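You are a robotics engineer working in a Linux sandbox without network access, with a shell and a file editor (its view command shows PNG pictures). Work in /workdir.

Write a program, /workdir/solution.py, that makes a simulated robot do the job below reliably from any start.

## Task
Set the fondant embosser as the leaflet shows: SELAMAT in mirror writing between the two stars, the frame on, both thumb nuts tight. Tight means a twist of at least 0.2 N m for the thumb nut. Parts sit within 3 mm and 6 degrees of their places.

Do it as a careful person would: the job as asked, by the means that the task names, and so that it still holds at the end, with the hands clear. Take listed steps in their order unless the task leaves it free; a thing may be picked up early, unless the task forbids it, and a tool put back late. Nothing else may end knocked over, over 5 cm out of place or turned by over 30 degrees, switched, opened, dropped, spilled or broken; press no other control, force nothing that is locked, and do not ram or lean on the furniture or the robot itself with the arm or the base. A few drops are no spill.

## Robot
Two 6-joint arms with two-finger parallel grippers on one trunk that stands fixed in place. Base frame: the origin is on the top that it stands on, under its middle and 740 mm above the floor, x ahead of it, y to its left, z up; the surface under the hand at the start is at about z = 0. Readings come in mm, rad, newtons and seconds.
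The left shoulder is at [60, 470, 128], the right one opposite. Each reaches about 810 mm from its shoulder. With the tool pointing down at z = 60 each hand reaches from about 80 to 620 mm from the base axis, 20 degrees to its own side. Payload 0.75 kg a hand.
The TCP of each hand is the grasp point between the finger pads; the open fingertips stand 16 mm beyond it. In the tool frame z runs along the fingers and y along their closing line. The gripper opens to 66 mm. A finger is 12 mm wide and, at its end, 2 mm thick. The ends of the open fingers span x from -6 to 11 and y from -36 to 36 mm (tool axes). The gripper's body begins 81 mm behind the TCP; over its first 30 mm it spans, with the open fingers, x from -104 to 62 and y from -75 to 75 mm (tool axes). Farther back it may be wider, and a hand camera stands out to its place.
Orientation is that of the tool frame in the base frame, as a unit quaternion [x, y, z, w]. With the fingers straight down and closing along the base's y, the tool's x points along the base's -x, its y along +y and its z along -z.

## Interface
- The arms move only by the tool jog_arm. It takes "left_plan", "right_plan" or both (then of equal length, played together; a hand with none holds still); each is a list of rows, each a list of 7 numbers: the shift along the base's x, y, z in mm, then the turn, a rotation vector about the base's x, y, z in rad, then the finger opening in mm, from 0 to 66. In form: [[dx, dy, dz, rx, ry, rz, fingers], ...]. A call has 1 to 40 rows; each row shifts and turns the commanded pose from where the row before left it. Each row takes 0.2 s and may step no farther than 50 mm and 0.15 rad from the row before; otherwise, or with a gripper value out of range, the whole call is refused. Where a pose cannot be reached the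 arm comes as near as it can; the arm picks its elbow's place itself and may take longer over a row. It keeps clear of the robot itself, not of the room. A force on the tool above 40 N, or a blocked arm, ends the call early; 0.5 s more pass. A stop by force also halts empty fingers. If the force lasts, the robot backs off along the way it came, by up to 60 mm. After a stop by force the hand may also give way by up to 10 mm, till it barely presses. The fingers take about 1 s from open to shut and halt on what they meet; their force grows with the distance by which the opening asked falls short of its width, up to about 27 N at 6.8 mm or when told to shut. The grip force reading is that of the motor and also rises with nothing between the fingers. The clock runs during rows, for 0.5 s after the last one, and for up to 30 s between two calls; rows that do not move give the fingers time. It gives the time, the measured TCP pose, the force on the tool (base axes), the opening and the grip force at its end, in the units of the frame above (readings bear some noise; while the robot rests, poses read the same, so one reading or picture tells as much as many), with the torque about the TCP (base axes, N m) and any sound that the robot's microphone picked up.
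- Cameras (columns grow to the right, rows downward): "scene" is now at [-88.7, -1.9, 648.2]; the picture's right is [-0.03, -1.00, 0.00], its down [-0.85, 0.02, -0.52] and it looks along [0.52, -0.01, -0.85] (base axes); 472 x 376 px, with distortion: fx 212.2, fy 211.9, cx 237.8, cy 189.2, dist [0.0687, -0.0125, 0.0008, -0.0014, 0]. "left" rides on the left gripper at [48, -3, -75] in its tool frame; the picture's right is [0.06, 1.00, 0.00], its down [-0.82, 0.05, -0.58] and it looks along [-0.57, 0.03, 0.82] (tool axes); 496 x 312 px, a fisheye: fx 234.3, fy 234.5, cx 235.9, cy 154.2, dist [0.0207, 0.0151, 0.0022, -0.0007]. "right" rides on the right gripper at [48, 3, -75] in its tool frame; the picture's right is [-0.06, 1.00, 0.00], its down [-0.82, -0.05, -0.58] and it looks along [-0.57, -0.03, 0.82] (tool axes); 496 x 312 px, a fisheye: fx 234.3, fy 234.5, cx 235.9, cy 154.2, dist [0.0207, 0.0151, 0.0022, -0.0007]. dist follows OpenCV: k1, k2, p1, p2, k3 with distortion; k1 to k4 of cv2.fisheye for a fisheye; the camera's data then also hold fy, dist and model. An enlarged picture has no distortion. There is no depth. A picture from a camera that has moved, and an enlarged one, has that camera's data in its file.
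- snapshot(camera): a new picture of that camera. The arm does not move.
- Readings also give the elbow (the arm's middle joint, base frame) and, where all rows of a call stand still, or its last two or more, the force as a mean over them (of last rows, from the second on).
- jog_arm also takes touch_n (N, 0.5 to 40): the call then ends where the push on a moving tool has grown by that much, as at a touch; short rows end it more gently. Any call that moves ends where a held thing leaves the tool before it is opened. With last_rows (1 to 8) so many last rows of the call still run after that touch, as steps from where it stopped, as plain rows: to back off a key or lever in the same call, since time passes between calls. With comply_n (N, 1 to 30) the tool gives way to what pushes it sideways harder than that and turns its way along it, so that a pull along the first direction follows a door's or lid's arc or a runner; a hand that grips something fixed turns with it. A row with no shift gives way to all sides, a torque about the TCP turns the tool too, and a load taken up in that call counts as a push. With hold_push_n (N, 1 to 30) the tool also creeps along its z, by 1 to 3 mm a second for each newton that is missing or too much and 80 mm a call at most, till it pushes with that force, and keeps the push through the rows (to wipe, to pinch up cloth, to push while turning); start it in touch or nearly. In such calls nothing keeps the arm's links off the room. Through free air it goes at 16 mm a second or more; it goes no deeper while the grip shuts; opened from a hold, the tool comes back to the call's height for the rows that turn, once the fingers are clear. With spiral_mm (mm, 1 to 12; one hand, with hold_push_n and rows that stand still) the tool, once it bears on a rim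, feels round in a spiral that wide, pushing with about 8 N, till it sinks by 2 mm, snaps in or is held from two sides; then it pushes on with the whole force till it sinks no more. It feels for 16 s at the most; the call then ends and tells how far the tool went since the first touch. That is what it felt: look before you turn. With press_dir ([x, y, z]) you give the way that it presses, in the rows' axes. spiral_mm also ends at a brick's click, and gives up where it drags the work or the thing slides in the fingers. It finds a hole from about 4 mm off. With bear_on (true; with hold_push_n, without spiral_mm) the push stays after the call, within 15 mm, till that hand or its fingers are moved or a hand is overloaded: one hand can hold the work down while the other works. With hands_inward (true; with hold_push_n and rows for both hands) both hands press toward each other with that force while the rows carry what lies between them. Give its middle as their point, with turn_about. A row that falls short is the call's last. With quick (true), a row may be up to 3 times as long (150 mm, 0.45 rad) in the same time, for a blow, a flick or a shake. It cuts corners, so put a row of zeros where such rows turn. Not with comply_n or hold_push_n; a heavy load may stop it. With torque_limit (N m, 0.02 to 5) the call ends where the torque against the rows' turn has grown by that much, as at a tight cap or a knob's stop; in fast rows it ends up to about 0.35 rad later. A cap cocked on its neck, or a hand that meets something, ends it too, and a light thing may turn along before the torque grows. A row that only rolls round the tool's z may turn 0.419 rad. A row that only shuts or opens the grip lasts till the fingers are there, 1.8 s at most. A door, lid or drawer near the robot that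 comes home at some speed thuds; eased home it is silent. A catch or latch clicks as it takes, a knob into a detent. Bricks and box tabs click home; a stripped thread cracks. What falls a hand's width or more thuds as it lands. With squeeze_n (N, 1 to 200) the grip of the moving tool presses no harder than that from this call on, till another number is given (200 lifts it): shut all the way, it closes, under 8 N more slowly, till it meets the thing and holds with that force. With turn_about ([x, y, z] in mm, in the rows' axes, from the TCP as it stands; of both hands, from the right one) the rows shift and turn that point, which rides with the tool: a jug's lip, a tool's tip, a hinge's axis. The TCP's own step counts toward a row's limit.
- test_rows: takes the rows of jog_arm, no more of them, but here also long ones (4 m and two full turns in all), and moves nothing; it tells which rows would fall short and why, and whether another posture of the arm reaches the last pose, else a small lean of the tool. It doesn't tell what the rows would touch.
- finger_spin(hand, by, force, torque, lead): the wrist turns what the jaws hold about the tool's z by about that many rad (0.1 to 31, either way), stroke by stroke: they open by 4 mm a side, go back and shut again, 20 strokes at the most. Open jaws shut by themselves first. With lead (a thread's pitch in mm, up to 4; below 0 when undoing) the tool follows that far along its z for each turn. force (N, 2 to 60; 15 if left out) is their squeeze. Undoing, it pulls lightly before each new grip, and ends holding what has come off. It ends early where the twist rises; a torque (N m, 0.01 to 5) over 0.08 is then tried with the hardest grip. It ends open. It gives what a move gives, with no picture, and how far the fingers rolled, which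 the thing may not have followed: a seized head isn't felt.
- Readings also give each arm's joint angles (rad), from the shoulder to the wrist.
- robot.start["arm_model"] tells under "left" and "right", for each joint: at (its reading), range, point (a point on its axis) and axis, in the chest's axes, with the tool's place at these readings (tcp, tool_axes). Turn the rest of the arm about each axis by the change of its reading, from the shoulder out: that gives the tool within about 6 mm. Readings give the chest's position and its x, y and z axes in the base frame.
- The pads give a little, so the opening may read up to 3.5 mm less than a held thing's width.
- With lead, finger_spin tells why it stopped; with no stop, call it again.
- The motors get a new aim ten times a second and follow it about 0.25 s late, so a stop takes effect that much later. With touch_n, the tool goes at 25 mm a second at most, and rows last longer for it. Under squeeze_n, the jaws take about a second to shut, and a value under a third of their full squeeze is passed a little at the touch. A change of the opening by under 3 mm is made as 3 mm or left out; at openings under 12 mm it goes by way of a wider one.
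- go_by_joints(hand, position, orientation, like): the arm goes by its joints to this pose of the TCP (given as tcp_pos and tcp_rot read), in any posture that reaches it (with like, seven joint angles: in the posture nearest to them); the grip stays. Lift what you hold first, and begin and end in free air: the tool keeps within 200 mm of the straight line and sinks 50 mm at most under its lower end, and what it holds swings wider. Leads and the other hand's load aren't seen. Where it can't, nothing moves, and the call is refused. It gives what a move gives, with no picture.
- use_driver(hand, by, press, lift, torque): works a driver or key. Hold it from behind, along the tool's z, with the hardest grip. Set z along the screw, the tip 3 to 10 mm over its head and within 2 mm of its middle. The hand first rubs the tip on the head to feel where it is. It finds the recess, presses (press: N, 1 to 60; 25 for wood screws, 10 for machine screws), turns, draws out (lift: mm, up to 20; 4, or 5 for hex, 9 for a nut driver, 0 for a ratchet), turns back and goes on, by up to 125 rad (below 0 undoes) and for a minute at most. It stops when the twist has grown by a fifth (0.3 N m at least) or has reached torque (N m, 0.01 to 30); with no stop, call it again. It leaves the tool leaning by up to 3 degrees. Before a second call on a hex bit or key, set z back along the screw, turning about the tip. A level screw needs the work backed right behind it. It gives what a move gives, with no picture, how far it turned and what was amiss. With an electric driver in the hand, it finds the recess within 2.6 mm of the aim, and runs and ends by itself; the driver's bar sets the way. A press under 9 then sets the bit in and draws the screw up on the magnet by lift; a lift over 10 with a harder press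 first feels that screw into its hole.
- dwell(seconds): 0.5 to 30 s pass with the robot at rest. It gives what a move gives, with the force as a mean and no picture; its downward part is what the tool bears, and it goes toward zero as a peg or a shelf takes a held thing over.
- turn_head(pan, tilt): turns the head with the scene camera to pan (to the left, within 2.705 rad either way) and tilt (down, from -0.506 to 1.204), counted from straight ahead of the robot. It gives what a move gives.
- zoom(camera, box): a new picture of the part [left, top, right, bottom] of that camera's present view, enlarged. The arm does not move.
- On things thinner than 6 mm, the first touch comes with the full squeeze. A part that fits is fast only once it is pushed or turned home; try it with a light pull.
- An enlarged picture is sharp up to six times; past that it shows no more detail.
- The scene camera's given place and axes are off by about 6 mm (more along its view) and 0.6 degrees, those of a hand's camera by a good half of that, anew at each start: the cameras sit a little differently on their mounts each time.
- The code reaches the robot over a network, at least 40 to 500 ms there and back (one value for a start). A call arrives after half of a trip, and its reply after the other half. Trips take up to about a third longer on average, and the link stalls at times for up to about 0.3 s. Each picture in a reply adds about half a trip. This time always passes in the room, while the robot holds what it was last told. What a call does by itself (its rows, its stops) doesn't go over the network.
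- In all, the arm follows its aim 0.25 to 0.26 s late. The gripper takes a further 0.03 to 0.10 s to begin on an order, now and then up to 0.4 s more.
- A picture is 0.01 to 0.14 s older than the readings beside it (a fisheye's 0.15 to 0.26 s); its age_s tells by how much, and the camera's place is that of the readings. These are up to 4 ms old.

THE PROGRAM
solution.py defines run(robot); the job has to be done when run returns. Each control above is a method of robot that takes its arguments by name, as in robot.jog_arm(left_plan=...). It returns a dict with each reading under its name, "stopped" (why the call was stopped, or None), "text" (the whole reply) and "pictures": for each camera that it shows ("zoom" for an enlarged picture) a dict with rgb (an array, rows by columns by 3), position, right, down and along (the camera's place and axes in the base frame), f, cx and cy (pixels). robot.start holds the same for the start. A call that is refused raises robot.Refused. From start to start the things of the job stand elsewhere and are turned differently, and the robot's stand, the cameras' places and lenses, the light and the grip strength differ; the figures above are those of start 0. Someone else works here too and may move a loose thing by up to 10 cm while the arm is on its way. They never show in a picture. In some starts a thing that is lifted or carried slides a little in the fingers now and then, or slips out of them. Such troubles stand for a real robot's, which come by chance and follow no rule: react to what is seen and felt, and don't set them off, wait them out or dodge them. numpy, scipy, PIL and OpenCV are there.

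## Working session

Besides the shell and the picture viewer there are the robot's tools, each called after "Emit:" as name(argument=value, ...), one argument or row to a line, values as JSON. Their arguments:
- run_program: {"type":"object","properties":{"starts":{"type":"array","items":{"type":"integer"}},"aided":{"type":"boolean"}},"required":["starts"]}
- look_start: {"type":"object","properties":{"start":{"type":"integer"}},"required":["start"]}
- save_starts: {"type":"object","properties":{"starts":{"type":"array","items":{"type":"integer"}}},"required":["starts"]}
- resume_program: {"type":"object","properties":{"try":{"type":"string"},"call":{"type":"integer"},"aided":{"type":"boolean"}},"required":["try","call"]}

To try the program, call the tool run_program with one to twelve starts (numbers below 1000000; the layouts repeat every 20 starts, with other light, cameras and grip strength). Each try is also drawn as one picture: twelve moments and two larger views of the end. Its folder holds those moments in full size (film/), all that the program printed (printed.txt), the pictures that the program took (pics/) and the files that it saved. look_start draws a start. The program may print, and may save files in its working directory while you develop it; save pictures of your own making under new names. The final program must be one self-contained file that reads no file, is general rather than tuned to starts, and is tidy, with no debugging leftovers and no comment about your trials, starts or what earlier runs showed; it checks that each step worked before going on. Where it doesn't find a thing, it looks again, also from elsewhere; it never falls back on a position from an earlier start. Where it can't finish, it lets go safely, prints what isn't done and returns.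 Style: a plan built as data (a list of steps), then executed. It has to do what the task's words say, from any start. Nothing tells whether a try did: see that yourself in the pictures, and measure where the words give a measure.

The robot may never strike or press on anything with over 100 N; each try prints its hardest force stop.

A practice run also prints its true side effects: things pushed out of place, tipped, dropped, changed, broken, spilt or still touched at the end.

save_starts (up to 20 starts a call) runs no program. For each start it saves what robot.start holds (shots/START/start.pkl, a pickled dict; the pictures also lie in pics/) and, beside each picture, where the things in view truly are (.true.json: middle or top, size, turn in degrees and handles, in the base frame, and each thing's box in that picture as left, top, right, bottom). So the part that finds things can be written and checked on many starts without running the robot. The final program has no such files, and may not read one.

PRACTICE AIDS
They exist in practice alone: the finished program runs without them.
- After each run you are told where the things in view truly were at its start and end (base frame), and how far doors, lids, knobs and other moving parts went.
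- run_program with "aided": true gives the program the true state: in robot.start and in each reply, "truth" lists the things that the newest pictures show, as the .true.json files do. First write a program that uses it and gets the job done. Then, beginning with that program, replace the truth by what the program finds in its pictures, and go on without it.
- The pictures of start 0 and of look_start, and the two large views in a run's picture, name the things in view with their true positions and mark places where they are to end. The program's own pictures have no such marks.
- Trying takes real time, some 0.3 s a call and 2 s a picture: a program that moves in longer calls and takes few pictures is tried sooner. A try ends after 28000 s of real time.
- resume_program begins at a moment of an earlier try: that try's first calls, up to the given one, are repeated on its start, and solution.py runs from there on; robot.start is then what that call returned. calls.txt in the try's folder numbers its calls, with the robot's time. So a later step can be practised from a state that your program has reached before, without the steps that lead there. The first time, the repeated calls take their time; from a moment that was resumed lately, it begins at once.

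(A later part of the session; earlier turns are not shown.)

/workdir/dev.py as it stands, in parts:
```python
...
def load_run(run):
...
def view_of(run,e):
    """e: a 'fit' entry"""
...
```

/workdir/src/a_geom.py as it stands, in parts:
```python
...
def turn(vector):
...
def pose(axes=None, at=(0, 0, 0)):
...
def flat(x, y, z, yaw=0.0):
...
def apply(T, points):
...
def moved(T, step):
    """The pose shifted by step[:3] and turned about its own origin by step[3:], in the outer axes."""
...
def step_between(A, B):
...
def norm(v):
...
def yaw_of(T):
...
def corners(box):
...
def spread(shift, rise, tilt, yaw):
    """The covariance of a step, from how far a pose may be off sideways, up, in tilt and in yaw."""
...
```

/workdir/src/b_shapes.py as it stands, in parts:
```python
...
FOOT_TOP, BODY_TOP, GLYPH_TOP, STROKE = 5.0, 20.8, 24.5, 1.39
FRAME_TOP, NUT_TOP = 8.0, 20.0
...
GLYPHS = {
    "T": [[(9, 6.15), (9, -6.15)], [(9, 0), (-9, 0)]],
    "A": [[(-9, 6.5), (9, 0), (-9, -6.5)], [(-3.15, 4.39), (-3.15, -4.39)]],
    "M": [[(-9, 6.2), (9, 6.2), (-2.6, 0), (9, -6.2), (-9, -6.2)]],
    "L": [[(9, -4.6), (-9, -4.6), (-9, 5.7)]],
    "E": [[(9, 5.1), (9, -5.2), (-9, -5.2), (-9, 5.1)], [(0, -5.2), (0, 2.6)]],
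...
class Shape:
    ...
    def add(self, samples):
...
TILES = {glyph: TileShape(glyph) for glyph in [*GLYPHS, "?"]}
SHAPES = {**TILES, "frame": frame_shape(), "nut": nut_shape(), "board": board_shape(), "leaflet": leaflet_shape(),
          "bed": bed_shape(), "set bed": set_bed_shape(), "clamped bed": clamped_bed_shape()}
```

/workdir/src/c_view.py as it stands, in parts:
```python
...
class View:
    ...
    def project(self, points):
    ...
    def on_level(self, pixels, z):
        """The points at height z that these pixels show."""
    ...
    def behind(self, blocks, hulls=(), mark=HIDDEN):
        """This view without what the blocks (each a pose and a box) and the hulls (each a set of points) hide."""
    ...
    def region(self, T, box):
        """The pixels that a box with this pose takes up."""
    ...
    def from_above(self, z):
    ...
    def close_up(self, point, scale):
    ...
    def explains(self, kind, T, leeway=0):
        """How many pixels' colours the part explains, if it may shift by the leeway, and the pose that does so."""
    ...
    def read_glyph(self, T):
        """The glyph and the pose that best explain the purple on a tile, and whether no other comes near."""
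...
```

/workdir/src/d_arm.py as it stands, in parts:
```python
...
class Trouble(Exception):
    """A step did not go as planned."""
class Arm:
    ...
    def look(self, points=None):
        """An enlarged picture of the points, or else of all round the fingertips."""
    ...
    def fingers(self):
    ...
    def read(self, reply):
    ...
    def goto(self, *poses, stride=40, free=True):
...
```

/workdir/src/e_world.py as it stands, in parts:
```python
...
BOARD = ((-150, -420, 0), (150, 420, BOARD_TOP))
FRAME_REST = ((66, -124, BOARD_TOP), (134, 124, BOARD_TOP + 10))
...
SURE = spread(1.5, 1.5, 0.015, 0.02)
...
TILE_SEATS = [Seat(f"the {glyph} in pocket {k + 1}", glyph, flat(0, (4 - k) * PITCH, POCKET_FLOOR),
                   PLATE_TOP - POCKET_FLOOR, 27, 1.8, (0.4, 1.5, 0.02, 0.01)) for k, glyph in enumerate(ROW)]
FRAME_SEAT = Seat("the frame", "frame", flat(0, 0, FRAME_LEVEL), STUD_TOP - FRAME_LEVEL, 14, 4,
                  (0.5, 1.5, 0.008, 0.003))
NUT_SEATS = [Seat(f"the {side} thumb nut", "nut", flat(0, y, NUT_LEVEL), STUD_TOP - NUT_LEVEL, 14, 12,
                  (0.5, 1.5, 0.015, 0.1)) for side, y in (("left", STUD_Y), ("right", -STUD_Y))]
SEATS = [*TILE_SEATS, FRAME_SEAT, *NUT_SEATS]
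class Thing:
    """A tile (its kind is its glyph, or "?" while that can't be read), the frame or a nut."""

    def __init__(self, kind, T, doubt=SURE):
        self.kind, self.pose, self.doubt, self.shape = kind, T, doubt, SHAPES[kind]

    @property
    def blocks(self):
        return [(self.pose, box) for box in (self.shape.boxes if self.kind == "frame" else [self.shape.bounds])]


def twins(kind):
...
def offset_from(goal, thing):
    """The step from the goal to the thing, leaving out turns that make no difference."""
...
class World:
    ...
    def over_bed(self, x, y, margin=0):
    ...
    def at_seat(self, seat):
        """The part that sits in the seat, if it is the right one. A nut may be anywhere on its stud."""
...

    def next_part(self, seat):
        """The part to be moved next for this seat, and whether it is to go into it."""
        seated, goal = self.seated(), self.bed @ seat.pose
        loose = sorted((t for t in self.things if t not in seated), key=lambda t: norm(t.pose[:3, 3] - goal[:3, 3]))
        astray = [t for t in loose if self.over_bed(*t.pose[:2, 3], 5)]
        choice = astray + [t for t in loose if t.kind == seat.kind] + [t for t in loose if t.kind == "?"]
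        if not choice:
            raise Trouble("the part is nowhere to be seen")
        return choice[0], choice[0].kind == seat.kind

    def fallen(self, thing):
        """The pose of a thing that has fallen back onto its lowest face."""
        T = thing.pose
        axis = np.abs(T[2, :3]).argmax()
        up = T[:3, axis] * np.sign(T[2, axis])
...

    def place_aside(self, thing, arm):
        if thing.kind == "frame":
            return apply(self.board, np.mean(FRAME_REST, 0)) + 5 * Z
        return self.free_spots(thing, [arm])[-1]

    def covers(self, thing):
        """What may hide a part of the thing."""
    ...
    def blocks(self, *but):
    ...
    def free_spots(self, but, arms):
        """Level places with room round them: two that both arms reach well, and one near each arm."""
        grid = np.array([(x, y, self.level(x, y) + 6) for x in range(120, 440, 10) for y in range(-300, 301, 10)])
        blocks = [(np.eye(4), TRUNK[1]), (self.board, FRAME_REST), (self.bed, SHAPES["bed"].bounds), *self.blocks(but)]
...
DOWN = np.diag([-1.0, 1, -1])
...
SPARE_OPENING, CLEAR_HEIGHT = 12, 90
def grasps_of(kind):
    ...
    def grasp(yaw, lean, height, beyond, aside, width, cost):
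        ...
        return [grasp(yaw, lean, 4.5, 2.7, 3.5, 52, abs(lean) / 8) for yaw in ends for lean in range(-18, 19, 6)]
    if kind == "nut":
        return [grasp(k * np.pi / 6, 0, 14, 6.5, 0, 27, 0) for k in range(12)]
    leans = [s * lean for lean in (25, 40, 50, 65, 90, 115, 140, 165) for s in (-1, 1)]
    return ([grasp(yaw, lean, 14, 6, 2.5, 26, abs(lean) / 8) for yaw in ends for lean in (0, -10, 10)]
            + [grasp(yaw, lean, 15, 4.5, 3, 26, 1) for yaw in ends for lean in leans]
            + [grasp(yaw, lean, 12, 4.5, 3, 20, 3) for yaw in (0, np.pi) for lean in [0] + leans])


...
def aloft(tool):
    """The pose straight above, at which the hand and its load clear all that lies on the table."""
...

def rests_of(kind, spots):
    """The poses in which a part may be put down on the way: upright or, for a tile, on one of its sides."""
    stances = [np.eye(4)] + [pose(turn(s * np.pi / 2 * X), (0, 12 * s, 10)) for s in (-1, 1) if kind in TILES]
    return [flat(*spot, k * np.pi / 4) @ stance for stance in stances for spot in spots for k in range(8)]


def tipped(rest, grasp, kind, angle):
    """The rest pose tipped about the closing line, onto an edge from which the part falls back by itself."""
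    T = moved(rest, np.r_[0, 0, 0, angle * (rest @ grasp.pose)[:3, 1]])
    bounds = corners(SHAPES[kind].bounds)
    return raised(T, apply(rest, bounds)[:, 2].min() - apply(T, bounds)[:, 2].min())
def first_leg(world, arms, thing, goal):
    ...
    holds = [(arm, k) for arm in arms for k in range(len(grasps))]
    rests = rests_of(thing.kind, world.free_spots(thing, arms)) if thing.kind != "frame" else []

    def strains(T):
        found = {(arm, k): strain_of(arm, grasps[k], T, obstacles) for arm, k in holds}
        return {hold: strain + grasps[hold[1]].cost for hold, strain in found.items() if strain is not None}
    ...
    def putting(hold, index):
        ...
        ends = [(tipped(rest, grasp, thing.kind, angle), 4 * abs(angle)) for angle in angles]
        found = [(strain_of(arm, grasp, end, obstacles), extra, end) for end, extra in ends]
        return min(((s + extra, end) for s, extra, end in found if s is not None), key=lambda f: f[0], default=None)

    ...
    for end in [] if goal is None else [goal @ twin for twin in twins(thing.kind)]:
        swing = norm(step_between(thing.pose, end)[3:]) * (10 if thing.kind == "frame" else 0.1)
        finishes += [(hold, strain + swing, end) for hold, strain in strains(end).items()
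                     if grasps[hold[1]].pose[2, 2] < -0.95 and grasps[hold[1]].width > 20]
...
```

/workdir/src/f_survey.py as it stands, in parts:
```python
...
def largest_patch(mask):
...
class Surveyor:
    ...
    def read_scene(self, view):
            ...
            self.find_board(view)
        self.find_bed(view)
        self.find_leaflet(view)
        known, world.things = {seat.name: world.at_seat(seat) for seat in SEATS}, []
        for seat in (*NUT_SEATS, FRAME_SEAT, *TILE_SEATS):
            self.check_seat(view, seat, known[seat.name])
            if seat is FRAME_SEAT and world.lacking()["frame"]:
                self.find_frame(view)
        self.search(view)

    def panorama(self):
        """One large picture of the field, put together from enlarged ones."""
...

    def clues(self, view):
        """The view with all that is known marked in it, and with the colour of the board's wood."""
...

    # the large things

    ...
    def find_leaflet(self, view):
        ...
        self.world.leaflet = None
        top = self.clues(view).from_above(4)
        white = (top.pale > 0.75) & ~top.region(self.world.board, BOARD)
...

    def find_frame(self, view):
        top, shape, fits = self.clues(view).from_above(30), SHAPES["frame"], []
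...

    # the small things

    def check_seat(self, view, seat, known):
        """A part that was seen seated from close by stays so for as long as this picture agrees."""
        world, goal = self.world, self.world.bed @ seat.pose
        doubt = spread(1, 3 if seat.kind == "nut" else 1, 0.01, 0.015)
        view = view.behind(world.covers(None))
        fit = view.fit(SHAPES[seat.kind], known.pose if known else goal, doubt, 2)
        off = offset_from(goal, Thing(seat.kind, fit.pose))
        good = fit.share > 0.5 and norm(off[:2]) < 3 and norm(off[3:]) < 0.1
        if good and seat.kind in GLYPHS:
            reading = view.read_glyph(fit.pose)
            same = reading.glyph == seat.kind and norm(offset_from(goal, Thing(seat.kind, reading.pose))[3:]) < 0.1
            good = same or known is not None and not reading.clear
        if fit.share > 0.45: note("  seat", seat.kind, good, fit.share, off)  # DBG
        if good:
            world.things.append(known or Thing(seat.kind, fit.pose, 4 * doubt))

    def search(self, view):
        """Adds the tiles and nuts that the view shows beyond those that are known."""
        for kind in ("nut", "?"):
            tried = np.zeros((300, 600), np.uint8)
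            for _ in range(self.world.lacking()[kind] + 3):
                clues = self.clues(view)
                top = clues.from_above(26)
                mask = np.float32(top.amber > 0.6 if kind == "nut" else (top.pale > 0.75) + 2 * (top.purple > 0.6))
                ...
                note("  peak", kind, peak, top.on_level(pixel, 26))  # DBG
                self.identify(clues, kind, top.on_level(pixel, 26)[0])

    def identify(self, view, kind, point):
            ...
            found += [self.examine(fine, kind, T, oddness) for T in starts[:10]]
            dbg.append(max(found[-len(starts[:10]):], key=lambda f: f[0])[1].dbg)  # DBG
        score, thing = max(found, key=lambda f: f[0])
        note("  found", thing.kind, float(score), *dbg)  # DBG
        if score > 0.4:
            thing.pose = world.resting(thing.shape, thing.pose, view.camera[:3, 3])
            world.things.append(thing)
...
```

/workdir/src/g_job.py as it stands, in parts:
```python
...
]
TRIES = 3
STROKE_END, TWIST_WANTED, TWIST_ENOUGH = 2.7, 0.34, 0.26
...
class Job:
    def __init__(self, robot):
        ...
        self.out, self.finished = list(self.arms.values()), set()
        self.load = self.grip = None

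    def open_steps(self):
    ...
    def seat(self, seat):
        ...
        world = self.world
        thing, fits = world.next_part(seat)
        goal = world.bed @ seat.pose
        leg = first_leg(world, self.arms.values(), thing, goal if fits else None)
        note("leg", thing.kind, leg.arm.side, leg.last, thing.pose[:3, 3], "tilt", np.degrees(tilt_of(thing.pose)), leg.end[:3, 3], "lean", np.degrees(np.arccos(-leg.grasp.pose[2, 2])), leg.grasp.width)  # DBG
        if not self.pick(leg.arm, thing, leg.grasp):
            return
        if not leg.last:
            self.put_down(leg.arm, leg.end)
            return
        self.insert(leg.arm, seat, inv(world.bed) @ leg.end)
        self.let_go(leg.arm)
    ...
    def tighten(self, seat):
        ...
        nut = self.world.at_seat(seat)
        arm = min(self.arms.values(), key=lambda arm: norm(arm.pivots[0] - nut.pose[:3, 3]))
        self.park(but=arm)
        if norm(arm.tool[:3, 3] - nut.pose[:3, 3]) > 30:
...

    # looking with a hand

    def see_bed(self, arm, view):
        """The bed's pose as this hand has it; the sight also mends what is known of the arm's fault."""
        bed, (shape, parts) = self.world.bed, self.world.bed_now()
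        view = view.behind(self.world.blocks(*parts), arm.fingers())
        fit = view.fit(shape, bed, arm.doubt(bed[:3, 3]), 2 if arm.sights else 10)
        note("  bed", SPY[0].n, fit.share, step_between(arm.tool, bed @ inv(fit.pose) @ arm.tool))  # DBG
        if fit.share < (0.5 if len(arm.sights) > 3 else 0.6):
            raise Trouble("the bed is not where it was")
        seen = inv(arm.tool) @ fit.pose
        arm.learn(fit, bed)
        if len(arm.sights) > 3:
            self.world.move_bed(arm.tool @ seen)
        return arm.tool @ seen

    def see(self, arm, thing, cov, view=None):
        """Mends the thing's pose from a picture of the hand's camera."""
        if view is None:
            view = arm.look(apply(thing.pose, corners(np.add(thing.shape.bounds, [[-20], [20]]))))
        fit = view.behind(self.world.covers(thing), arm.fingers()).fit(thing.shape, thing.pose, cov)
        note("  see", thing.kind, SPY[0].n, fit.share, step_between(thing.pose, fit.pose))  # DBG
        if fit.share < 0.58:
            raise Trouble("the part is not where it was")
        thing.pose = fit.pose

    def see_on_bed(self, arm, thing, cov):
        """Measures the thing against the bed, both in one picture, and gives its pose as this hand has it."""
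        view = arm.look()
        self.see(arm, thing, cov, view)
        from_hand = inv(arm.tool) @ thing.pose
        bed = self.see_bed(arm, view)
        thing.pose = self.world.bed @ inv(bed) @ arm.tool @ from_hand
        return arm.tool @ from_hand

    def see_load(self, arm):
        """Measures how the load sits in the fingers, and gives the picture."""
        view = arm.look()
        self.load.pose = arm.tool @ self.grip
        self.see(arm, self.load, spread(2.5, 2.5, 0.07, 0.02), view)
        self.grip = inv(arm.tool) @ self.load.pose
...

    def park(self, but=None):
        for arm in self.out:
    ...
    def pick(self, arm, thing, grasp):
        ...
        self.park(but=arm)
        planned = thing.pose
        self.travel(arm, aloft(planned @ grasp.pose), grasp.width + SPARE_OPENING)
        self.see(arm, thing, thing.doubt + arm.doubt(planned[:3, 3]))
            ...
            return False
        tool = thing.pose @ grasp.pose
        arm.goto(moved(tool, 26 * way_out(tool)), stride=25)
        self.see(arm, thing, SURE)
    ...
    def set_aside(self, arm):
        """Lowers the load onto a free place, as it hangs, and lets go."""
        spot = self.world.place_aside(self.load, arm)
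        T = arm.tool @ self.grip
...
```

```bash
cd /workdir && python3 - <<'E'
p='src/f_survey.py'; s=open(p).read()
old=s[s.index('        self.find_bed(view)\n'):s.index('    def panorama')]
s=s.replace(old,'''        self.find_bed(view)
        self.take_in_wood(view)
        self.find_leaflet(view)
        known, world.things = {seat.name: world.at_seat(seat) for seat in SEATS}, []
        self.find_frame(view, known[FRAME_SEAT.name])
        for seat in (*NUT_SEATS, *TILE_SEATS):
            self.check_seat(view, seat, known[seat.name])
        self.search(view)

''')
old=s[s.index('    def clues('):s.index('    # the large things')]
s=s.replace(old,'''    def take_in_wood(self, view):
        """Other colours are told from that of the board."""
        wood = view.region(self.world.board, BOARD) & (self.marked(view).covered == 0)
        if wood.any():
            view.wood = np.median(view.image[wood][::7], 0)

    def marked(self, view):
        """The view with all that is known marked in it. On the bed's plate, only paleness tells nothing."""
        def hulls(blocks):
            return [apply(T, corners(np.add(box, [[-2], [2]]))) for T, box in blocks if T is not None]

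        world = self.world
        view = view.behind([], hulls([(world.bed, SHAPES["bed"].bounds)]))
        view = view.behind([], [apply(world.bed, corners(PLATE))], PALE)
        return view.behind([], hulls([(world.leaflet, SHAPES["leaflet"].bounds), *world.blocks()]))

''')
s=s.replace("self.clues(view).from_above(4)","self.marked(view).from_above(4)").replace("clues = self.clues(view)","marked = self.marked(view)").replace("top = clues.from_above","top = marked.from_above").replace("self.identify(clues,","self.identify(marked,")
old=s[s.index('    def find_frame('):s.index('    # the small things')]
s=s.replace(old,'''    def find_frame(self, view, known):
        """The frame is the one large purple thing. It may lie at any height."""
        leaflet = [apply(T, corners(SHAPES["leaflet"].bounds)) for T in [self.world.leaflet] if T is not None]
        top, fits = view.behind([], leaflet).from_above(30), []
        patch = largest_patch(cv2.erode(np.uint8(top.purple > 0.7), np.ones((3, 3))))
        if len(patch) < 500:
            return
        outline = view.project(top.on_level(cv2.boxPoints(cv2.minAreaRect(patch)), 30))
        for z in (4, 18, 30, 44, 58):
            ring = view.on_level(outline, z)
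            length = max(np.diff(ring, axis=0), key=norm)
            T = flat(*ring.mean(0)[:2], z - FRAME_TOP / 2, np.arctan(-length[0] / (length[1] + 1e-9)))
            fits.append(view.fit(SHAPES["frame"], T, spread(4, 6, 0.08, 0.02)))
        fit = max(fits, key=lambda fit: fit.share)
        note("frame", fit.share, step_between(np.eye(4), fit.pose))  # DBG
        frame = Thing("frame", fit.pose, spread(3, 4, 0.04, 0.01))
        if fit.share > 0.4:
            self.world.things.append(known if known and norm(offset_from(known.pose, frame)[:3]) < 6 else frame)

''')
old=s[s.index('    def check_seat('):s.index('    def search(')]
s=s.replace(old,'''    def check_seat(self, view, seat, known):
        """A part that a hand has seen seated stays so for as long as this picture agrees."""
        world, goal = self.world, self.world.bed @ seat.pose
        doubt = spread(1, 3 if seat.kind == "nut" else 1, 0.01, 0.015)
        view = view.behind(world.covers(None))
        fit = view.fit(SHAPES[seat.kind], known.pose if known else goal, doubt, 2)
        if fit.share < 0.45 or norm(step_between(goal, fit.pose)[:2]) > 3:
            return
        if seat.kind == "nut":
            agrees = view.close_up(fit.pose[:3, 3], 1).explains("nut", fit.pose)[0] > 200
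        else:
            reading = view.read_glyph(fit.pose)
            turned = norm(offset_from(goal, Thing(seat.kind, reading.pose))[3:]) > 0.1
            agrees = reading.glyph == seat.kind and not turned or known and not reading.clear
        note("  seat", seat.kind, agrees, fit.share, step_between(goal, fit.pose))  # DBG
        if agrees:
            world.things.append(known or Thing(seat.kind, fit.pose, 4 * doubt))

''')
s=s.replace("if score > 0.4:","if score > 0.72:")
s=s.replace('''            dbg.append(max(found[-len(starts[:10]):], key=lambda f: f[0])[1].dbg)  # DBG
        score, thing = max(found, key=lambda f: f[0])
''','''            dbg.append(max(found[-len(starts[:10]):], key=lambda f: f[0])[1].dbg)  # DBG
            score, thing = max(found, key=lambda f: f[0])
            if score > 1.33 and thing.kind != "?":
                break
''')
open(p,'w').write(s)

p='src/e_world.py'; s=open(p).read()
old=s[s.index('    def __init__(self, kind, T, doubt=SURE):'):s.index('    @property\n    def blocks')]
s=s.replace(old,'''    def __init__(self, kind, T, doubt=SURE):
        self.kind, self.pose, self.doubt = kind, T, doubt

    @property
    def shape(self):
        return SHAPES[self.kind]

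''')
old=s[s.index('    def next_part('):s.index('    def fallen(')]
s=s.replace(old,'''    def next_part(self, seat):
        """The part to be dealt with next for this seat: one astray on the bed, one that fits, or one yet unread."""
        seated, goal = self.seated(), self.bed @ seat.pose
        loose = sorted((t for t in self.things if t not in seated),
                       key=lambda t: (t.kind != "frame", norm(t.pose[:3, 3] - goal[:3, 3])))
        astray = [t for t in loose if self.over_bed(*t.pose[:2, 3], 5)]
        return next(iter(astray + [t for t in loose if t.kind == seat.kind] + [t for t in loose if t.kind == "?"]), None)

    def clamped(self, thing):
        """Whether a part that comes later in the assembly holds this one down."""
        later = {"nut": [], "frame": NUT_SEATS}.get(thing.kind, [FRAME_SEAT])
        return any(map(self.at_seat, later)) and self.over_bed(*thing.pose[:2, 3]) and thing.pose[2, 3] < 38

''')
s=s.replace('''        if thing.kind == "frame":
            return apply(self.board, np.mean(FRAME_REST, 0)) + 5 * Z
        return self.free_spots(thing, [arm])[-1]
''','''        return self.free_spots(thing, [arm])[-1]
''')
s=s.replace('''    def place_aside(self, thing, arm):
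        return self.free_spots(thing, [arm])[-1]

''','')
s=s.replace('''        """Level places with room round them: two that both arms reach well, and one near each arm."""
''','''        """Level places with room round them: two that all the arms reach well, and one near each arm."""
        if but.kind == "frame":
            return [apply(self.board, np.mean(FRAME_REST, 0)) + 5 * Z]
''')
old=s[s.index('    if kind == "nut":\n        return [grasp(k'):s.index('    return ([grasp(yaw, lean, 14, 6, 2.5')]
s=s.replace(old,'''    leans = [s * lean for lean in (25, 40, 50, 65, 90, 115, 140, 165) for s in (-1, 1)]
    if kind == "nut":
        return ([grasp(k * np.pi / 6, 0, 14, 6.5, 0, 27, 0) for k in range(12)]
                + [grasp(k * np.pi / 2, lean, 14, 5, 3, 27, 1) for k in range(4) for lean in leans])
''')
old=s[s.index('def rests_of('):s.index('def tipped(')]
s=s.replace(old,'''def rests_of(kind, spots):
    """The poses in which a part may be put down on the way: upright or, but for the frame, on one of its sides."""
    if kind == "frame":
        return [flat(*spot, yaw) for spot in spots for yaw in (0, np.pi)]
    half_width = SHAPES[kind].bounds[1][1]
    stances = [np.eye(4)] + [pose(turn(s * np.pi / 2 * X), (0, 12 * s, half_width)) for s in (-1, 1)]
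    return [flat(*spot, k * np.pi / 4) @ stance for stance in stances for spot in spots for k in range(8)]


''')
s=s.replace('''world.free_spots(thing, arms)) if thing.kind != "frame" else []''','''world.free_spots(thing, arms))''')
s=s.replace('''        found = [(strain_of(arm, grasp, end, obstacles), extra, end) for end, extra in ends]
''','''        found = [(strain_of(arm, grasp, end, obstacles), extra + swing(end), end) for end, extra in ends]
''')
s=s.replace('''    def strains(T):
''','''    def swing(end):
        return norm(step_between(thing.pose, end)[3:]) * (10 if thing.kind == "frame" else 0.1)

    def strains(T):
''')
s=s.replace('''        swing = norm(step_between(thing.pose, end)[3:]) * (10 if thing.kind == "frame" else 0.1)
        finishes += [(hold, strain + swing, end)''','''        finishes += [(hold, strain + swing(end), end)''')
open(p,'w').write(s)

p='src/g_job.py'; s=open(p).read()
s=s.replace("TRIES = 3","TRIES = 12")
s=s.replace('''        self.load = self.grip = None
''','''        self.load = self.grip = self.spare = None
        self.misses = 0
''')
old=s[s.index('        thing, fits = world.next_part(seat)'):s.index('        note("leg"')]
s=s.replace(old,'''        thing, goal = world.next_part(seat), world.bed @ seat.pose
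        if thing is None:
            return self.look_round(goal[:3, 3])
        if thing.doubt is not SURE and world.over_bed(*thing.pose[:2, 3]):
            return self.inspect(thing)
        if world.clamped(thing):
            raise Trouble("the part is clamped out of its place")
        leg = first_leg(world, self.arms.values(), thing, goal if thing.kind == seat.kind else None)
''')
s=s.replace('''        if not leg.last:
            self.put_down(leg.arm, leg.end)
            return
''','''        if not leg.last:
            return self.put_down(leg.arm, leg.end)
''')
s=s.replace('''        arm = min(self.arms.values(), key=lambda arm: norm(arm.pivots[0] - nut.pose[:3, 3]))
''','''        arm = self.nearest_arm(nut)
''')
s=s.replace('''    # looking with a hand

''','''    # looking with a hand

    def look_round(self, near):
        """Seeks what is lacking with the hands' cameras, looking across the table, first near this place."""
        stands = [(arm, np.array([x, np.sign(arm.pivots[0][1]) * 190, 170]), way)
                  for arm in self.arms.values() for x in (240, 400) for way in (-1, 1)]
        before = len(self.world.things)
        for arm, at, way in sorted(stands, key=lambda stand: norm(stand[1] + 130 * stand[2] * Y - near)):
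            self.park(but=arm)
            self.travel(arm, flat(*at, way * np.pi / 2) @ pose(DOWN), 66)
            view = arm.look().behind([], arm.fingers())
            record("handview", SPY[0].n, view.camera, cv2.imencode(".png", view.covered)[1], self.world.board, self.world.bed, self.world.leaflet, [(t.kind, t.pose) for t in self.world.things], SPY[0].truth)  # DBG
            self.surveyor.take_in_wood(view)
            self.surveyor.search(view)
            if len(self.world.things) > before:
                return
        raise Trouble("the part is nowhere to be seen")

    def first_sight(self, arm, thing):
        """Makes sure of a thing from above it. If it is gone, the hands and the scene camera seek it by turns."""
        at, view = thing.pose[:3, 3], self.look_at(arm, thing)
        try:
            self.see(arm, thing, thing.doubt + arm.doubt(at), view)
        except Trouble:
            self.world.things.remove(thing)
            self.misses += 1
            if self.misses % 2 == 0 or thing.kind == "frame":
                raise
            self.look_round(at)
            return False
        if thing.kind in TILES:
            reading = view.behind([], arm.fingers()).read_glyph(thing.pose)
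            note("  read", reading.glyph, reading.clear)  # DBG
            if reading.clear and (reading.glyph != thing.kind or norm(offset_from(reading.pose, thing)[3:]) > 1):
                thing.kind, thing.pose = reading.glyph, reading.pose
                self.see(arm, thing, SURE, view)
        return True

    def inspect(self, thing):
        """Takes a close look at how a part lies on the bed."""
        arm, at = self.nearest_arm(thing), thing.pose[:3, 3]
        self.park(but=arm)
        inward = -np.sign(arm.pivots[0][1]) * np.pi / 2
        self.travel(arm, flat(*at[:2], CLEAR_HEIGHT + 5, yaw_of(self.world.bed) + inward) @ pose(DOWN), 50)
        if self.first_sight(arm, thing):
            self.see_on_bed(arm, thing, SURE)
            thing.doubt = SURE

''')
s=s.replace('''        if view is None:
            view = arm.look(apply(thing.pose, corners(np.add(thing.shape.bounds, [[-20], [20]]))))
        fit = view.behind(''','''        view = view or self.look_at(arm, thing)
        fit = view.behind(''')
s=s.replace('''    def see(self, arm''','''    def look_at(self, arm, thing):
        return arm.look(apply(thing.pose, corners(np.add(thing.shape.bounds, [[-20], [20]]))))

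    def see(self, arm''')
s=s.replace('''    def park(self, but=None):''','''    def nearest_arm(self, thing):
        return min(self.arms.values(), key=lambda arm: norm(arm.pivots[0] - thing.pose[:3, 3]))

    def park(self, but=None):''')
old=s[s.index('        planned = thing.pose\n'):s.index('        tool = thing.pose @ grasp.pose\n        arm.goto(moved(tool, 26')]
s=s.replace(old,'''        planned, kind, was_sure = thing.pose, thing.kind, thing.doubt is SURE
        self.travel(arm, aloft(planned @ grasp.pose), grasp.width + SPARE_OPENING)
        if not self.first_sight(arm, thing):
            return False
        thing.doubt, change = SURE, step_between(planned, thing.pose)
        if norm(change[3:]) > 0.15 or norm(change[:3]) > 7 and not was_sure or thing.kind != kind:
            return False
''')
s=s.replace("spot = self.world.place_aside(self.load, arm)","spot = self.world.free_spots(self.load, [arm])[-1]")
open(p,'w').write(s)
E
cd tmp && (python3 s2.py 2 0 > o1.txt & python3 s2.py 5 1 > o2.txt; wait); grep -hv 'peak\|found' o1.txt o2.txt | sed "s/[',]//g"; cd .. && python3 build.py dev
```

```text
031_start23
board 0.81 [324.74 -43.31   0.17   0.05   0.11  -0.44]
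bed 0.8 [305.6  -43.23  13.88   0.04  -0.02  -0.46]
frame 0.84 [424.61 -44.09  25.32   0.15  -0.58  -0.33]
  COMPARE 12 things; [T->T e=[-3.05  0.36  0.42] dyaw=-6 tilt=33-1 S->? e=[ 2.56 -1.23  0.6 ] dyaw=0 tilt=90-1]
31.26655077934265
029_start2
board 0.82 [329.78   7.33  -8.19  -0.41   0.14  -0.08]
bed 0.7 [310.16   7.57  14.23   0.02  -0.06  -0.09]
frame 0.84 [428.85   7.27  26.28   0.01  -0.26  -0.06]
  seat * True 0.77 [-0.32  0.02 -0.05 -0.16 -0.02 -0.4 ]
  seat T True 0.75 [ 0.39 -0.47  0.25  0.01 -0.03 -0.11]
  seat A True 0.71 [ 0.43 -0.53  0.17  0.36 -0.01  0.25]
  seat M True 0.8 [-0.36 -0.54 -0.19 -0.02 -0.06  0.25]
  seat A True 0.79 [-0.08 -0.49  0.01 -0.02 -0.07 -0.1 ]
  seat L True 0.79 [-0.24 -0.18 -0.06  0.13 -0.17 -0.05]
  seat E True 0.8 [-0.01 -0.05  0.13 -0.17 -0.1  -0.38]
  seat S True 0.77 [ 0.09 -0.29  0.26  0.09 -0.03 -0.11]
  seat * True 0.79 [-0.33 -0.22 -0.11  0.21 -0.1   0.03]
  COMPARE 12 things; []
5.900352478027344
031_start27
board 0.76 [331.01 -43.19 -10.1   -0.07  -0.22  -0.53]
bed 0.79 [311.91 -42.89  13.82   0.02  -0.01  -0.56]
frame 0.84 [430.89 -44.02  25.33   0.13  -0.59  -0.43]
  COMPARE 12 things; [T->T e=[-3.67  1.58  0.65] dyaw=-2 tilt=29+1 L->? e=[-0.3   1.97  1.2 ] dyaw=0 tilt=90+1]
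21.156344652175903
030_start2
board 0.83 [329.74   7.46  -8.17  -0.43   0.13  -0.11]
bed 0.55 [310.61   7.46  14.27   0.01  -0.14  -0.14]
frame 0.83 [310.3    4.71  55.69   0.12  -0.44  -0.14]
  seat * True 0.68 [-0.55  0.29 -0.23 -0.01 -0.06 -0.05]
  seat T None 0.75 [ 0.58 -0.33  0.24  0.09  0.    0.02]
  seat A True 0.78 [ 0.28 -0.59  0.09  0.11 -0.03  0.28]
  seat M True 0.71 [ 0.13 -0.25 -0.12  0.16 -0.07  0.28]
  seat A True 0.78 [ 0.4  -0.43  0.04  0.06 -0.09 -0.04]
  seat L True 0.77 [ 0.49 -0.25  0.16  0.1   0.07  0.13]
  seat E True 0.79 [ 0.08 -0.17 -0.03 -0.16 -0.1  -0.19]
  seat S True 0.76 [ 0.14 -0.29  0.15  0.12 -0.08  0.16]
  seat * True 0.71 [-0.57 -0.22 -0.29  0.1  -0.09  0.1 ]
  COMPARE 12 things; [T->? e=[17.12  2.31  4.6 ] dyaw=0 tilt=0+1]
11.790430784225464
1758 lines
```

```bash
cd /workdir && python3 - <<'E'
p='src/f_survey.py'; s=open(p).read()
old=s[s.index('        if fit.share < 0.45 or norm(step_between(goal, fit.pose)[:2]) > 3:'):s.index('        note("  seat"')]
s=s.replace(old,'''        off = step_between(goal, fit.pose) if known is None else offset_from(goal, Thing(seat.kind, fit.pose))
        if fit.share < 0.5 or norm(off[:2]) > 3 or norm(off[3:]) > 0.09:
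            return
        if seat.kind == "nut":
            agrees = view.close_up(fit.pose[:3, 3], 1).explains("nut", fit.pose)[0] > 200
        else:
            agrees = known is not None or view.read_glyph(fit.pose).glyph == seat.kind
''').replace("off = step_between(goal, fit.pose) if known is None else offset_from(","off = offset_from(")
open(p,'w').write(s)
E
python3 build.py dev
```

```text
1757 lines
```

Emit:
run_program(
  starts=[0,5,6,3],
  aided=true,
)

```text
start 0: the program ran to its end; ended at 989 s after 714 calls; force stops 0; side effects: none; picture: runs/032_start0/film.png
truly, at the start (base frame, mm): star tile middle [230.0, 268.0, 26.0], turned 48.0 degrees; letter t tile middle [239.0, -301.0, 26.0], turned 96.0 degrees; letter a tile middle [428.0, 157.0, 26.0], turned -172.0 degrees; letter m tile middle [352.0, -236.0, 26.0], turned -39.0 degrees; letter a tile middle [191.0, 4.0, 26.0], turned 34.0 degrees; letter l tile middle [188.0, -104.0, 26.0], turned 164.0 degrees; letter e tile middle [389.0, 216.0, 26.0], turned -17.0 degrees; letter s tile middle [366.0, 272.0, 26.0], turned 110.0 degrees; star tile middle [368.0, -285.0, 26.0], turned -92.0 degrees; clamp frame middle [425.0, -35.0, 28.0], turned -90.0 degrees; thumb nut middle [425.0, -245.0, 24.0], turned 180.0 degrees; thumb nut middle [425.0, -310.0, 24.0], turned 180.0 degrees; embosser bed middle [305.0, -35.0, 34.0], turned -90.0 degrees; embosser work board middle [325.0, -35.0, 12.0], turned -90.0 degrees; fondant embosser leaflet middle [642.0, -19.0, 133.0], turned -89.0 degrees
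truly, at the end (base frame, mm): star tile middle [305.0, 63.0, 38.0], turned 90.0 degrees; letter t tile middle [305.0, 38.0, 38.0], turned -90.0 degrees; letter a tile middle [305.0, -35.0, 38.0], turned -90.0 degrees; letter m tile middle [305.0, -11.0, 38.0], turned -90.0 degrees; letter a tile middle [305.0, 14.0, 38.0], turned -90.0 degrees; letter l tile middle [304.0, -60.0, 38.0], turned -90.0 degrees; letter e tile middle [304.0, -84.0, 38.0], turned -90.0 degrees; letter s tile middle [305.0, -109.0, 38.0], turned 90.0 degrees; star tile middle [304.0, -133.0, 38.0], turned -90.0 degrees; clamp frame middle [305.0, -36.0, 35.0], turned -90.0 degrees; thumb nut middle [305.0, 103.0, 55.0], turned 135.0 degrees; thumb nut middle [425.0, -310.0, 24.0], turned 180.0 degrees
seat the M in pocket 4: the part is nowhere to be seen
seat the M in pocket 4: the part is nowhere to be seen
tighten the left thumb nut: the left arm can't reach its place
tighten the left thumb nut: the left arm can't reach its place
tighten the left thumb nut: the left arm can't reach its place
tighten the left thumb nut: the left arm can't reach its place
tighten the left thumb nut: the left arm can't reach its place
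tighten the left thumb nut: the left arm can't reach its place
tighten the left thumb nut: the left arm can't reach its place
tighten the left thumb nut: the left arm can't reach its place
tighten the left thumb nut: the left arm can't reach its place
tighten the left thumb nut: the left arm can't reach its place
tighten the left thumb nut: the left arm can't reach its place
tighten the left thumb nut: the left arm can't reach its place
Not done: tighten the left thumb nut; seat the right thumb nut; tighten the right thumb nut; survey the finished embosser
calls 714 pictures 410 cpu 133

start 5: the program ran to its end; ended at 1504 s after 906 calls; force stops 0; side effects: none; picture: runs/032_start5/film.png
truly, at the start (base frame, mm): star tile middle [242.0, 301.0, 26.0], turned 173.0 degrees; letter t tile middle [186.0, -279.0, 26.0], turned -146.0 degrees; letter a tile middle [371.0, 36.0, 26.0], turned -173.0 degrees; letter m tile middle [315.0, -249.0, 26.0], turned 8.0 degrees; letter a tile middle [158.0, 130.0, 19.0], turned 77.0 degrees; letter l tile middle [212.0, -383.0, 26.0], turned 150.0 degrees; letter e tile middle [289.0, 265.0, 26.0], turned 93.0 degrees; letter s tile middle [322.0, 217.0, 26.0], turned 56.0 degrees; star tile middle [288.0, -390.0, 26.0], turned -28.0 degrees; clamp frame middle [425.0, -35.0, 28.0], turned -90.0 degrees; thumb nut middle [425.0, -245.0, 24.0], turned 180.0 degrees; thumb nut middle [425.0, -310.0, 24.0], turned 180.0 degrees; embosser bed middle [305.0, -35.0, 34.0], turned -90.0 degrees; embosser work board middle [325.0, -35.0, 12.0], turned -90.0 degrees; fondant embosser leaflet middle [612.0, -69.0, 133.0], turned -95.0 degrees
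truly, at the end (base frame, mm): star tile middle [302.0, 63.0, 38.0], turned 91.0 degrees; letter t tile middle [303.0, 39.0, 38.0], turned -88.0 degrees; letter a tile middle [302.0, 14.0, 38.0], turned -89.0 degrees; letter m tile middle [303.0, -10.0, 38.0], turned -89.0 degrees; letter a tile middle [304.0, -35.0, 38.0], turned -89.0 degrees; letter l tile middle [304.0, -59.0, 38.0], turned -89.0 degrees; letter e tile middle [304.0, -84.0, 38.0], turned -89.0 degrees; letter s tile middle [304.0, -108.0, 38.0], turned 91.0 degrees; star tile middle [304.0, -133.0, 38.0], turned -89.0 degrees; clamp frame middle [303.0, -34.0, 35.0], turned -89.0 degrees; thumb nut middle [302.0, 104.0, 49.0], turned 129.0 degrees; thumb nut middle [305.0, -172.0, 50.0], turned 149.0 degrees; embosser bed middle [303.0, -34.0, 34.0], turned -89.0 degrees
seat the left thumb nut: the part doesn't go home
free_hands both hands: the left arm stopped: stopped in row 8 (left hand): the held thing left the tool; the commanded pose is now the measured one
seat the right thumb nut: the bed is not where it was
tighten the right thumb nut: the bed is not where it was
tighten the right thumb nut: the bed is not where it was
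tighten the right thumb nut: the bed is not where it was
tighten the right thumb nut: the bed is not where it was
tighten the right thumb nut: the bed is not where it was
tighten the right thumb nut: the bed is not where it was
tighten the right thumb nut: the bed is not where it was
Not done: tighten the right thumb nut; survey the finished embosser
calls 906 pictures 274 cpu 137

start 6: the program ran to its end; ended at 665 s after 262 calls; force stops 5, the hardest at 59 N; side effects: none; picture: runs/032_start6/film.png
truly, at the start (base frame, mm): star tile middle [230.0, 154.0, 26.0], turned 67.0 degrees; letter t tile middle [143.0, -322.0, 10.0], turned -145.0 degrees; letter a tile middle [372.0, 154.0, 26.0], turned 105.0 degrees; letter m tile middle [368.0, -247.0, 26.0], turned -173.0 degrees; letter a tile middle [145.0, 161.0, 10.0], turned 52.0 degrees; letter l tile middle [228.0, -359.0, 26.0], turned -70.0 degrees; letter e tile middle [460.0, 203.0, 26.0], turned -29.0 degrees; letter s tile middle [333.0, 302.0, 26.0], turned -75.0 degrees; star tile middle [316.0, -333.0, 26.0], turned -138.0 degrees; clamp frame middle [425.0, -35.0, 28.0], turned -90.0 degrees; thumb nut middle [425.0, -245.0, 24.0], turned 180.0 degrees; thumb nut middle [425.0, -310.0, 24.0], turned 180.0 degrees; embosser bed middle [305.0, -35.0, 34.0], turned -90.0 degrees; embosser work board middle [325.0, -35.0, 12.0], turned -90.0 degrees; fondant embosser leaflet middle [628.0, -102.0, 133.0], turned -86.0 degrees
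truly, at the end (base frame, mm): star tile middle [306.0, 63.0, 38.0], turned 90.0 degrees; letter t tile middle [143.0, -322.0, 10.0], turned -145.0 degrees; letter a tile middle [372.0, 154.0, 26.0], turned 105.0 degrees; letter m tile middle [368.0, -247.0, 26.0], turned -173.0 degrees; letter a tile middle [145.0, 161.0, 10.0], turned 52.0 degrees; letter l tile middle [214.0, -376.0, 26.0], turned -71.0 degrees; letter e tile middle [460.0, 203.0, 26.0], turned -29.0 degrees; letter s tile middle [333.0, 302.0, 26.0], turned -75.0 degrees; star tile middle [316.0, -333.0, 26.0], turned -138.0 degrees; clamp frame middle [425.0, -35.0, 28.0], turned -90.0 degrees; thumb nut middle [425.0, -245.0, 24.0], turned 180.0 degrees; thumb nut middle [425.0, -310.0, 24.0], turned 180.0 degrees; embosser bed middle [305.0, -35.0, 34.0], turned -90.0 degrees; embosser work board middle [325.0, -35.0, 12.0], turned -90.0 degrees
seat the T in pocket 2: the fingers missed the part
seat the T in pocket 2: the part is not where it was
seat the T in pocket 2: the part is not where it was
seat the T in pocket 2: the part is not where it was
seat the T in pocket 2: no hand can bring the part
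seat the T in pocket 2: the part is not where it was
seat the T in pocket 2: the right arm stopped: stopped in row 25 (right hand): the force on the tool passed its limit at 48 N (the readings are from after the stop); the commanded pose is now the measured one
free_hands both hands: the right arm stopped: stopped in row 2 (right hand): the force on the tool passed its limit at 59 N (the readings are from after the stop); the commanded pose is now the measured one
free_hands both hands: the right arm stopped: stopped in row 2 (right hand): the force on the tool passed its limit at 54 N (the readings are from after the stop); the commanded pose is now the measured one
free_hands both hands: the right arm stopped: stopped in row 3 (right hand): the force on the tool passed its limit at 47 N (the readings are from after the stop); the commanded pose is now the measured one
free_hands both hands: the right arm stopped: stopped in row 3 (right hand): the force on the tool passed its limit at 42 N (the readings are from after the stop); the commanded pose is now the measured one
Not done: seat the T in pocket 2; seat the A in pocket 3; seat the M in pocket 4; seat the A in pocket 5; seat the L in pocket 6; seat the E in pocket 7; seat the S in pocket 8; seat the * in pocket 9; survey the row of tiles; seat the frame; seat the left thumb nut; tighten the left thumb nut; seat the right thumb nut; tighten the right thumb nut; survey the finished embosser
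calls 262 pictures 141 cpu 301

start 3: the program ran to its end; ended at 1340 s after 657 calls; force stops 0; side effects: none; picture: runs/032_start3/film.png
truly, at the start (base frame, mm): star tile middle [230.0, 279.0, 26.0], turned -94.0 degrees; letter t tile middle [162.0, -291.0, 20.0], turned -117.0 degrees; letter a tile middle [372.0, -38.0, 26.0], turned 179.0 degrees; letter m tile middle [312.0, -243.0, 26.0], turned 110.0 degrees; letter a tile middle [182.0, 22.0, 26.0], turned -135.0 degrees; letter l tile middle [273.0, -362.0, 26.0], turned -111.0 degrees; letter e tile middle [347.0, 187.0, 26.0], turned -77.0 degrees; letter s tile middle [501.0, 231.0, 10.0], turned -5.0 degrees; star tile middle [353.0, -339.0, 26.0], turned -31.0 degrees; clamp frame middle [425.0, -35.0, 28.0], turned -90.0 degrees; thumb nut middle [435.0, -223.0, 24.0], turned -10.0 degrees; thumb nut middle [425.0, -310.0, 24.0], turned 180.0 degrees; embosser bed middle [305.0, -35.0, 34.0], turned -90.0 degrees; embosser work board middle [325.0, -35.0, 12.0], turned -90.0 degrees; fondant embosser leaflet middle [626.0, -64.0, 133.0], turned -80.0 degrees
truly, at the end (base frame, mm): star tile middle [305.0, 63.0, 38.0], turned -90.0 degrees; letter t tile middle [305.0, 39.0, 38.0], turned -90.0 degrees; letter a tile middle [305.0, 13.0, 38.0], turned -90.0 degrees; letter m tile middle [305.0, -10.0, 38.0], turned -90.0 degrees; letter a tile middle [305.0, -35.0, 38.0], turned -90.0 degrees; letter l tile middle [305.0, -59.0, 38.0], turned -90.0 degrees; letter e tile middle [305.0, -84.0, 38.0], turned -90.0 degrees; letter s tile middle [305.0, -108.0, 38.0], turned 91.0 degrees; star tile middle [305.0, -134.0, 38.0], turned -90.0 degrees; clamp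 frame middle [305.0, -36.0, 35.0], turned -90.0 degrees; thumb nut middle [305.0, 103.0, 49.0], turned -39.0 degrees; thumb nut middle [305.0, -173.0, 49.0], turned 172.0 degrees; embosser bed middle [305.0, -35.0, 34.0], turned -90.0 degrees
The embosser is set.
calls 657 pictures 158 cpu 110
```

```bash
cd /workdir; f=runs/032_start0/notes.txt; grep -n 'STEP\|TROUB' $f | head -40 | tr '\n' ';'; echo; awk '/STEP seat the M/{c++} c>=1&&c<=5' $f | cut -c1-150 | head -70
```

```text
1:STEP free_hands both hands 0 0;2:STEP survey the parts 2 6.9;30:STEP calibrate left 22 8.0;36:STEP calibrate right 32 48.2;42:STEP seat the * in pocket 1 43 78.9;63:STEP seat the T in pocket 2 68 122.6;84:STEP seat the A in pocket 3 91 169.1;109:STEP seat the M in pocket 4 122 224.5;114:STEP seat the M in pocket 4 126 239.2;115:TROUBLE the part is nowhere to be seen;116:STEP free_hands both hands 147 301.9;117:STEP survey the parts 148 307.3;140:STEP seat the M in pocket 4 167 307.3;145:STEP seat the M in pocket 4 169 324.5;146:TROUBLE the part is nowhere to be seen;147:STEP free_hands both hands 190 387.3;148:STEP survey the parts 191 392.8;171:STEP seat the M in pocket 4 210 392.8;192:STEP seat the A in pocket 5 233 440.4;213:STEP seat the L in pocket 6 262 490.2;234:STEP seat the E in pocket 7 284 531.4;255:STEP seat the S in pocket 8 308 586.6;266:STEP seat the S in pocket 8 328 637.2;287:STEP seat the * in pocket 9 350 674.0;308:STEP survey the row of tiles 377 715.1;325:STEP seat the frame 398 722.1;348:STEP seat the left thumb nut 425 775.9;358:STEP seat the left thumb nut 443 823.0;378:STEP tighten the left thumb nut 469 873.0;379:TROUBLE the left arm can't reach its place;380:STEP free_hands both hands 470 874.9;381:STEP survey the parts 471 883.6;397:STEP tighten the left thumb nut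 490 883.6;398:TROUBLE the left arm can't reach its place;399:STEP free_hands both hands 490 883.6;400:STEP survey the parts 491 892.2;416:STEP tighten the left thumb nut 510 892.2;417:TROUBLE the left arm can't reach its place;418:STEP free_hands both hands 510 892.2;419:STEP survey the parts 511 900.3;
STEP seat the M in pocket 4 122 224.5
leg M right True [ 356.94 -234.22   14.38] tilt 2.32 [307.93  -8.88  26.  ] lean 0.0 26
  see M 126 0.71 [-1.28  0.59  0.48  1.96  3.45 -0.16]
  read L True
  see L 126 0.58 [-1.14  0.47 -0.04 -0.13 -0.    0.05]
STEP seat the M in pocket 4 126 239.2
TROUBLE the part is nowhere to be seen
STEP free_hands both hands 147 301.9
STEP survey the parts 148 307.3
CALL 149 snapshot {'camera': 'scene'} taken
bed 0.8 [308.73 -32.6   13.79   0.04  -0.01   0.23]
frame 0.84 [427.82 -32.03  25.39   0.13  -0.55   0.27]
  seat * True 0.76 [-0.53  0.76  0.01  0.47 -0.29  0.15]
  seat T True 0.77 [-0.92 -0.19  0.05  0.69  0.17  0.44]
  seat A True 0.81 [-0.75  0.68 -0.04  0.8  -0.14 -0.13]
  peak nut 0.56 [[ 430. -308.   26.]]
  found nut 1.4 ('nut', 0, 0.81, 596, 0)
  peak nut 0.59 [[ 430. -244.   26.]]
  found nut 1.4 ('nut', 0, 0.8, 600, 0)
  peak ? 0.96 [[ 362. -236.   26.]]
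  found M 1.95 ('M', 2, 0.72, 1235, 50)
  peak ? 0.85 [[438. 164.  26.]]
  found A 1.68 ('A', 1, 0.75, 927, 123)
  peak ? 0.81 [[ 378. -286.   26.]]
  found * 1.61 ('*', 1, 0.7, 914, 135)
  peak ? 0.7 [[376. 280.  26.]]
  found S 1.49 ('S', 0, 0.76, 733, 78)
  peak ? 0.72 [[398. 222.  26.]]
  found E 1.49 ('E', 0, 0.75, 740, 61)
  peak ? 0.61 [[ 192. -102.   26.]]
  found L 1.7 ('L', 0, 0.75, 948, 78)
STEP seat the M in pocket 4 167 307.3
leg M right True [ 356.88 -234.15   14.58] tilt 2.42 [308.63  -8.    26.  ] lean 0.0 26
  see M 169 0.72 [-1.24  0.5   0.18  2.07  3.51 -0.19]
  read L True
  see L 169 0.6 [-1.16  0.5  -0.08 -0.1   0.03 -0.01]
STEP seat the M in pocket 4 169 324.5
TROUBLE the part is nowhere to be seen
STEP free_hands both hands 190 387.3
STEP survey the parts 191 392.8
CALL 192 snapshot {'camera': 'scene'} taken
bed 0.79 [308.74 -32.56  13.79   0.03  -0.02   0.19]
frame 0.84 [427.01 -32.14  26.36   0.49  -0.42   0.56]
  seat * True 0.75 [-0.56  0.73 -0.03  0.47 -0.3   0.13]
  seat T True 0.77 [-0.95 -0.23  0.02  0.7   0.15  0.47]
  seat A True 0.81 [-0.77  0.64 -0.06  0.8  -0.15 -0.13]
  peak nut 0.56 [[ 430. -308.   26.]]
  found nut 1.39 ('nut', 0, 0.8, 589, 0)
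  peak nut 0.58 [[ 430. -244.   26.]]
  found nut 1.39 ('nut', 0, 0.79, 598, 0)
  peak ? 0.96 [[ 362. -236.   26.]]
  found M 1.96 ('M', 2, 0.72, 1235, 49)
  peak ? 0.84 [[438. 164.  26.]]
  found A 1.67 ('A', 1, 0.75, 924, 123)
  peak ? 0.81 [[ 378. -286.   26.]]
  found * 1.61 ('*', 2, 0.69, 919, 137)
  peak ? 0.7 [[376. 280.  26.]]
  found S 1.48 ('S', 1, 0.75, 729, 75)
  peak ? 0.7 [[398. 222.  26.]]
  found E 1.5 ('E', 0, 0.76, 741, 63)
  peak ? 0.61 [[ 192. -102.   26.]]
  found L 1.78 ('L', 4, 0.8, 979, 90)
STEP seat the M in pocket 4 210 392.8
leg M right True [ 356.93 -234.17   14.46] tilt 2.37 [308.66  -7.96  26.  ] lean 0.0 26
  see M 212 0.73 [-1.29  0.5   0.45  2.18  3.68 -0.28]
  read M False
  see M 214 0.79 [ 0.05 -0.34 -0.13 -0.17 -0.12  0.13]
  settle 1 0.53 [ 0.16  0.48 -0.54  0.27 -0.09  0.27]
  settle 1 0.99 [-0.52  1.14 -0.06  0.06 -0.24  0.07]
  width 24.8
```

```bash
cd /workdir/tmp && cat > s4.py <<'E'
from common import *
run='032_start0'
R=load_run(run); F=[e for e in R if e[0]=='fit' and e[2] in GLYPHS and e[1] in (126,169,212,46,47,48,71,72,94,95)]
a=[];b=[]
for e in F:
    v=view_of(run,e); T=e[7][0]; c=v.close_up(apply(T,BODY_TOP*Z),3)
    a.append(c.rgb[...,::-1]); b.append(cv2.cvtColor(np.uint8(255*c.purple),cv2.COLOR_GRAY2BGR))
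cv2.imwrite('a.png',np.vstack([np.hstack(a),np.hstack(b)]))
E
python3 s4.py
```

```text
(no output)
```

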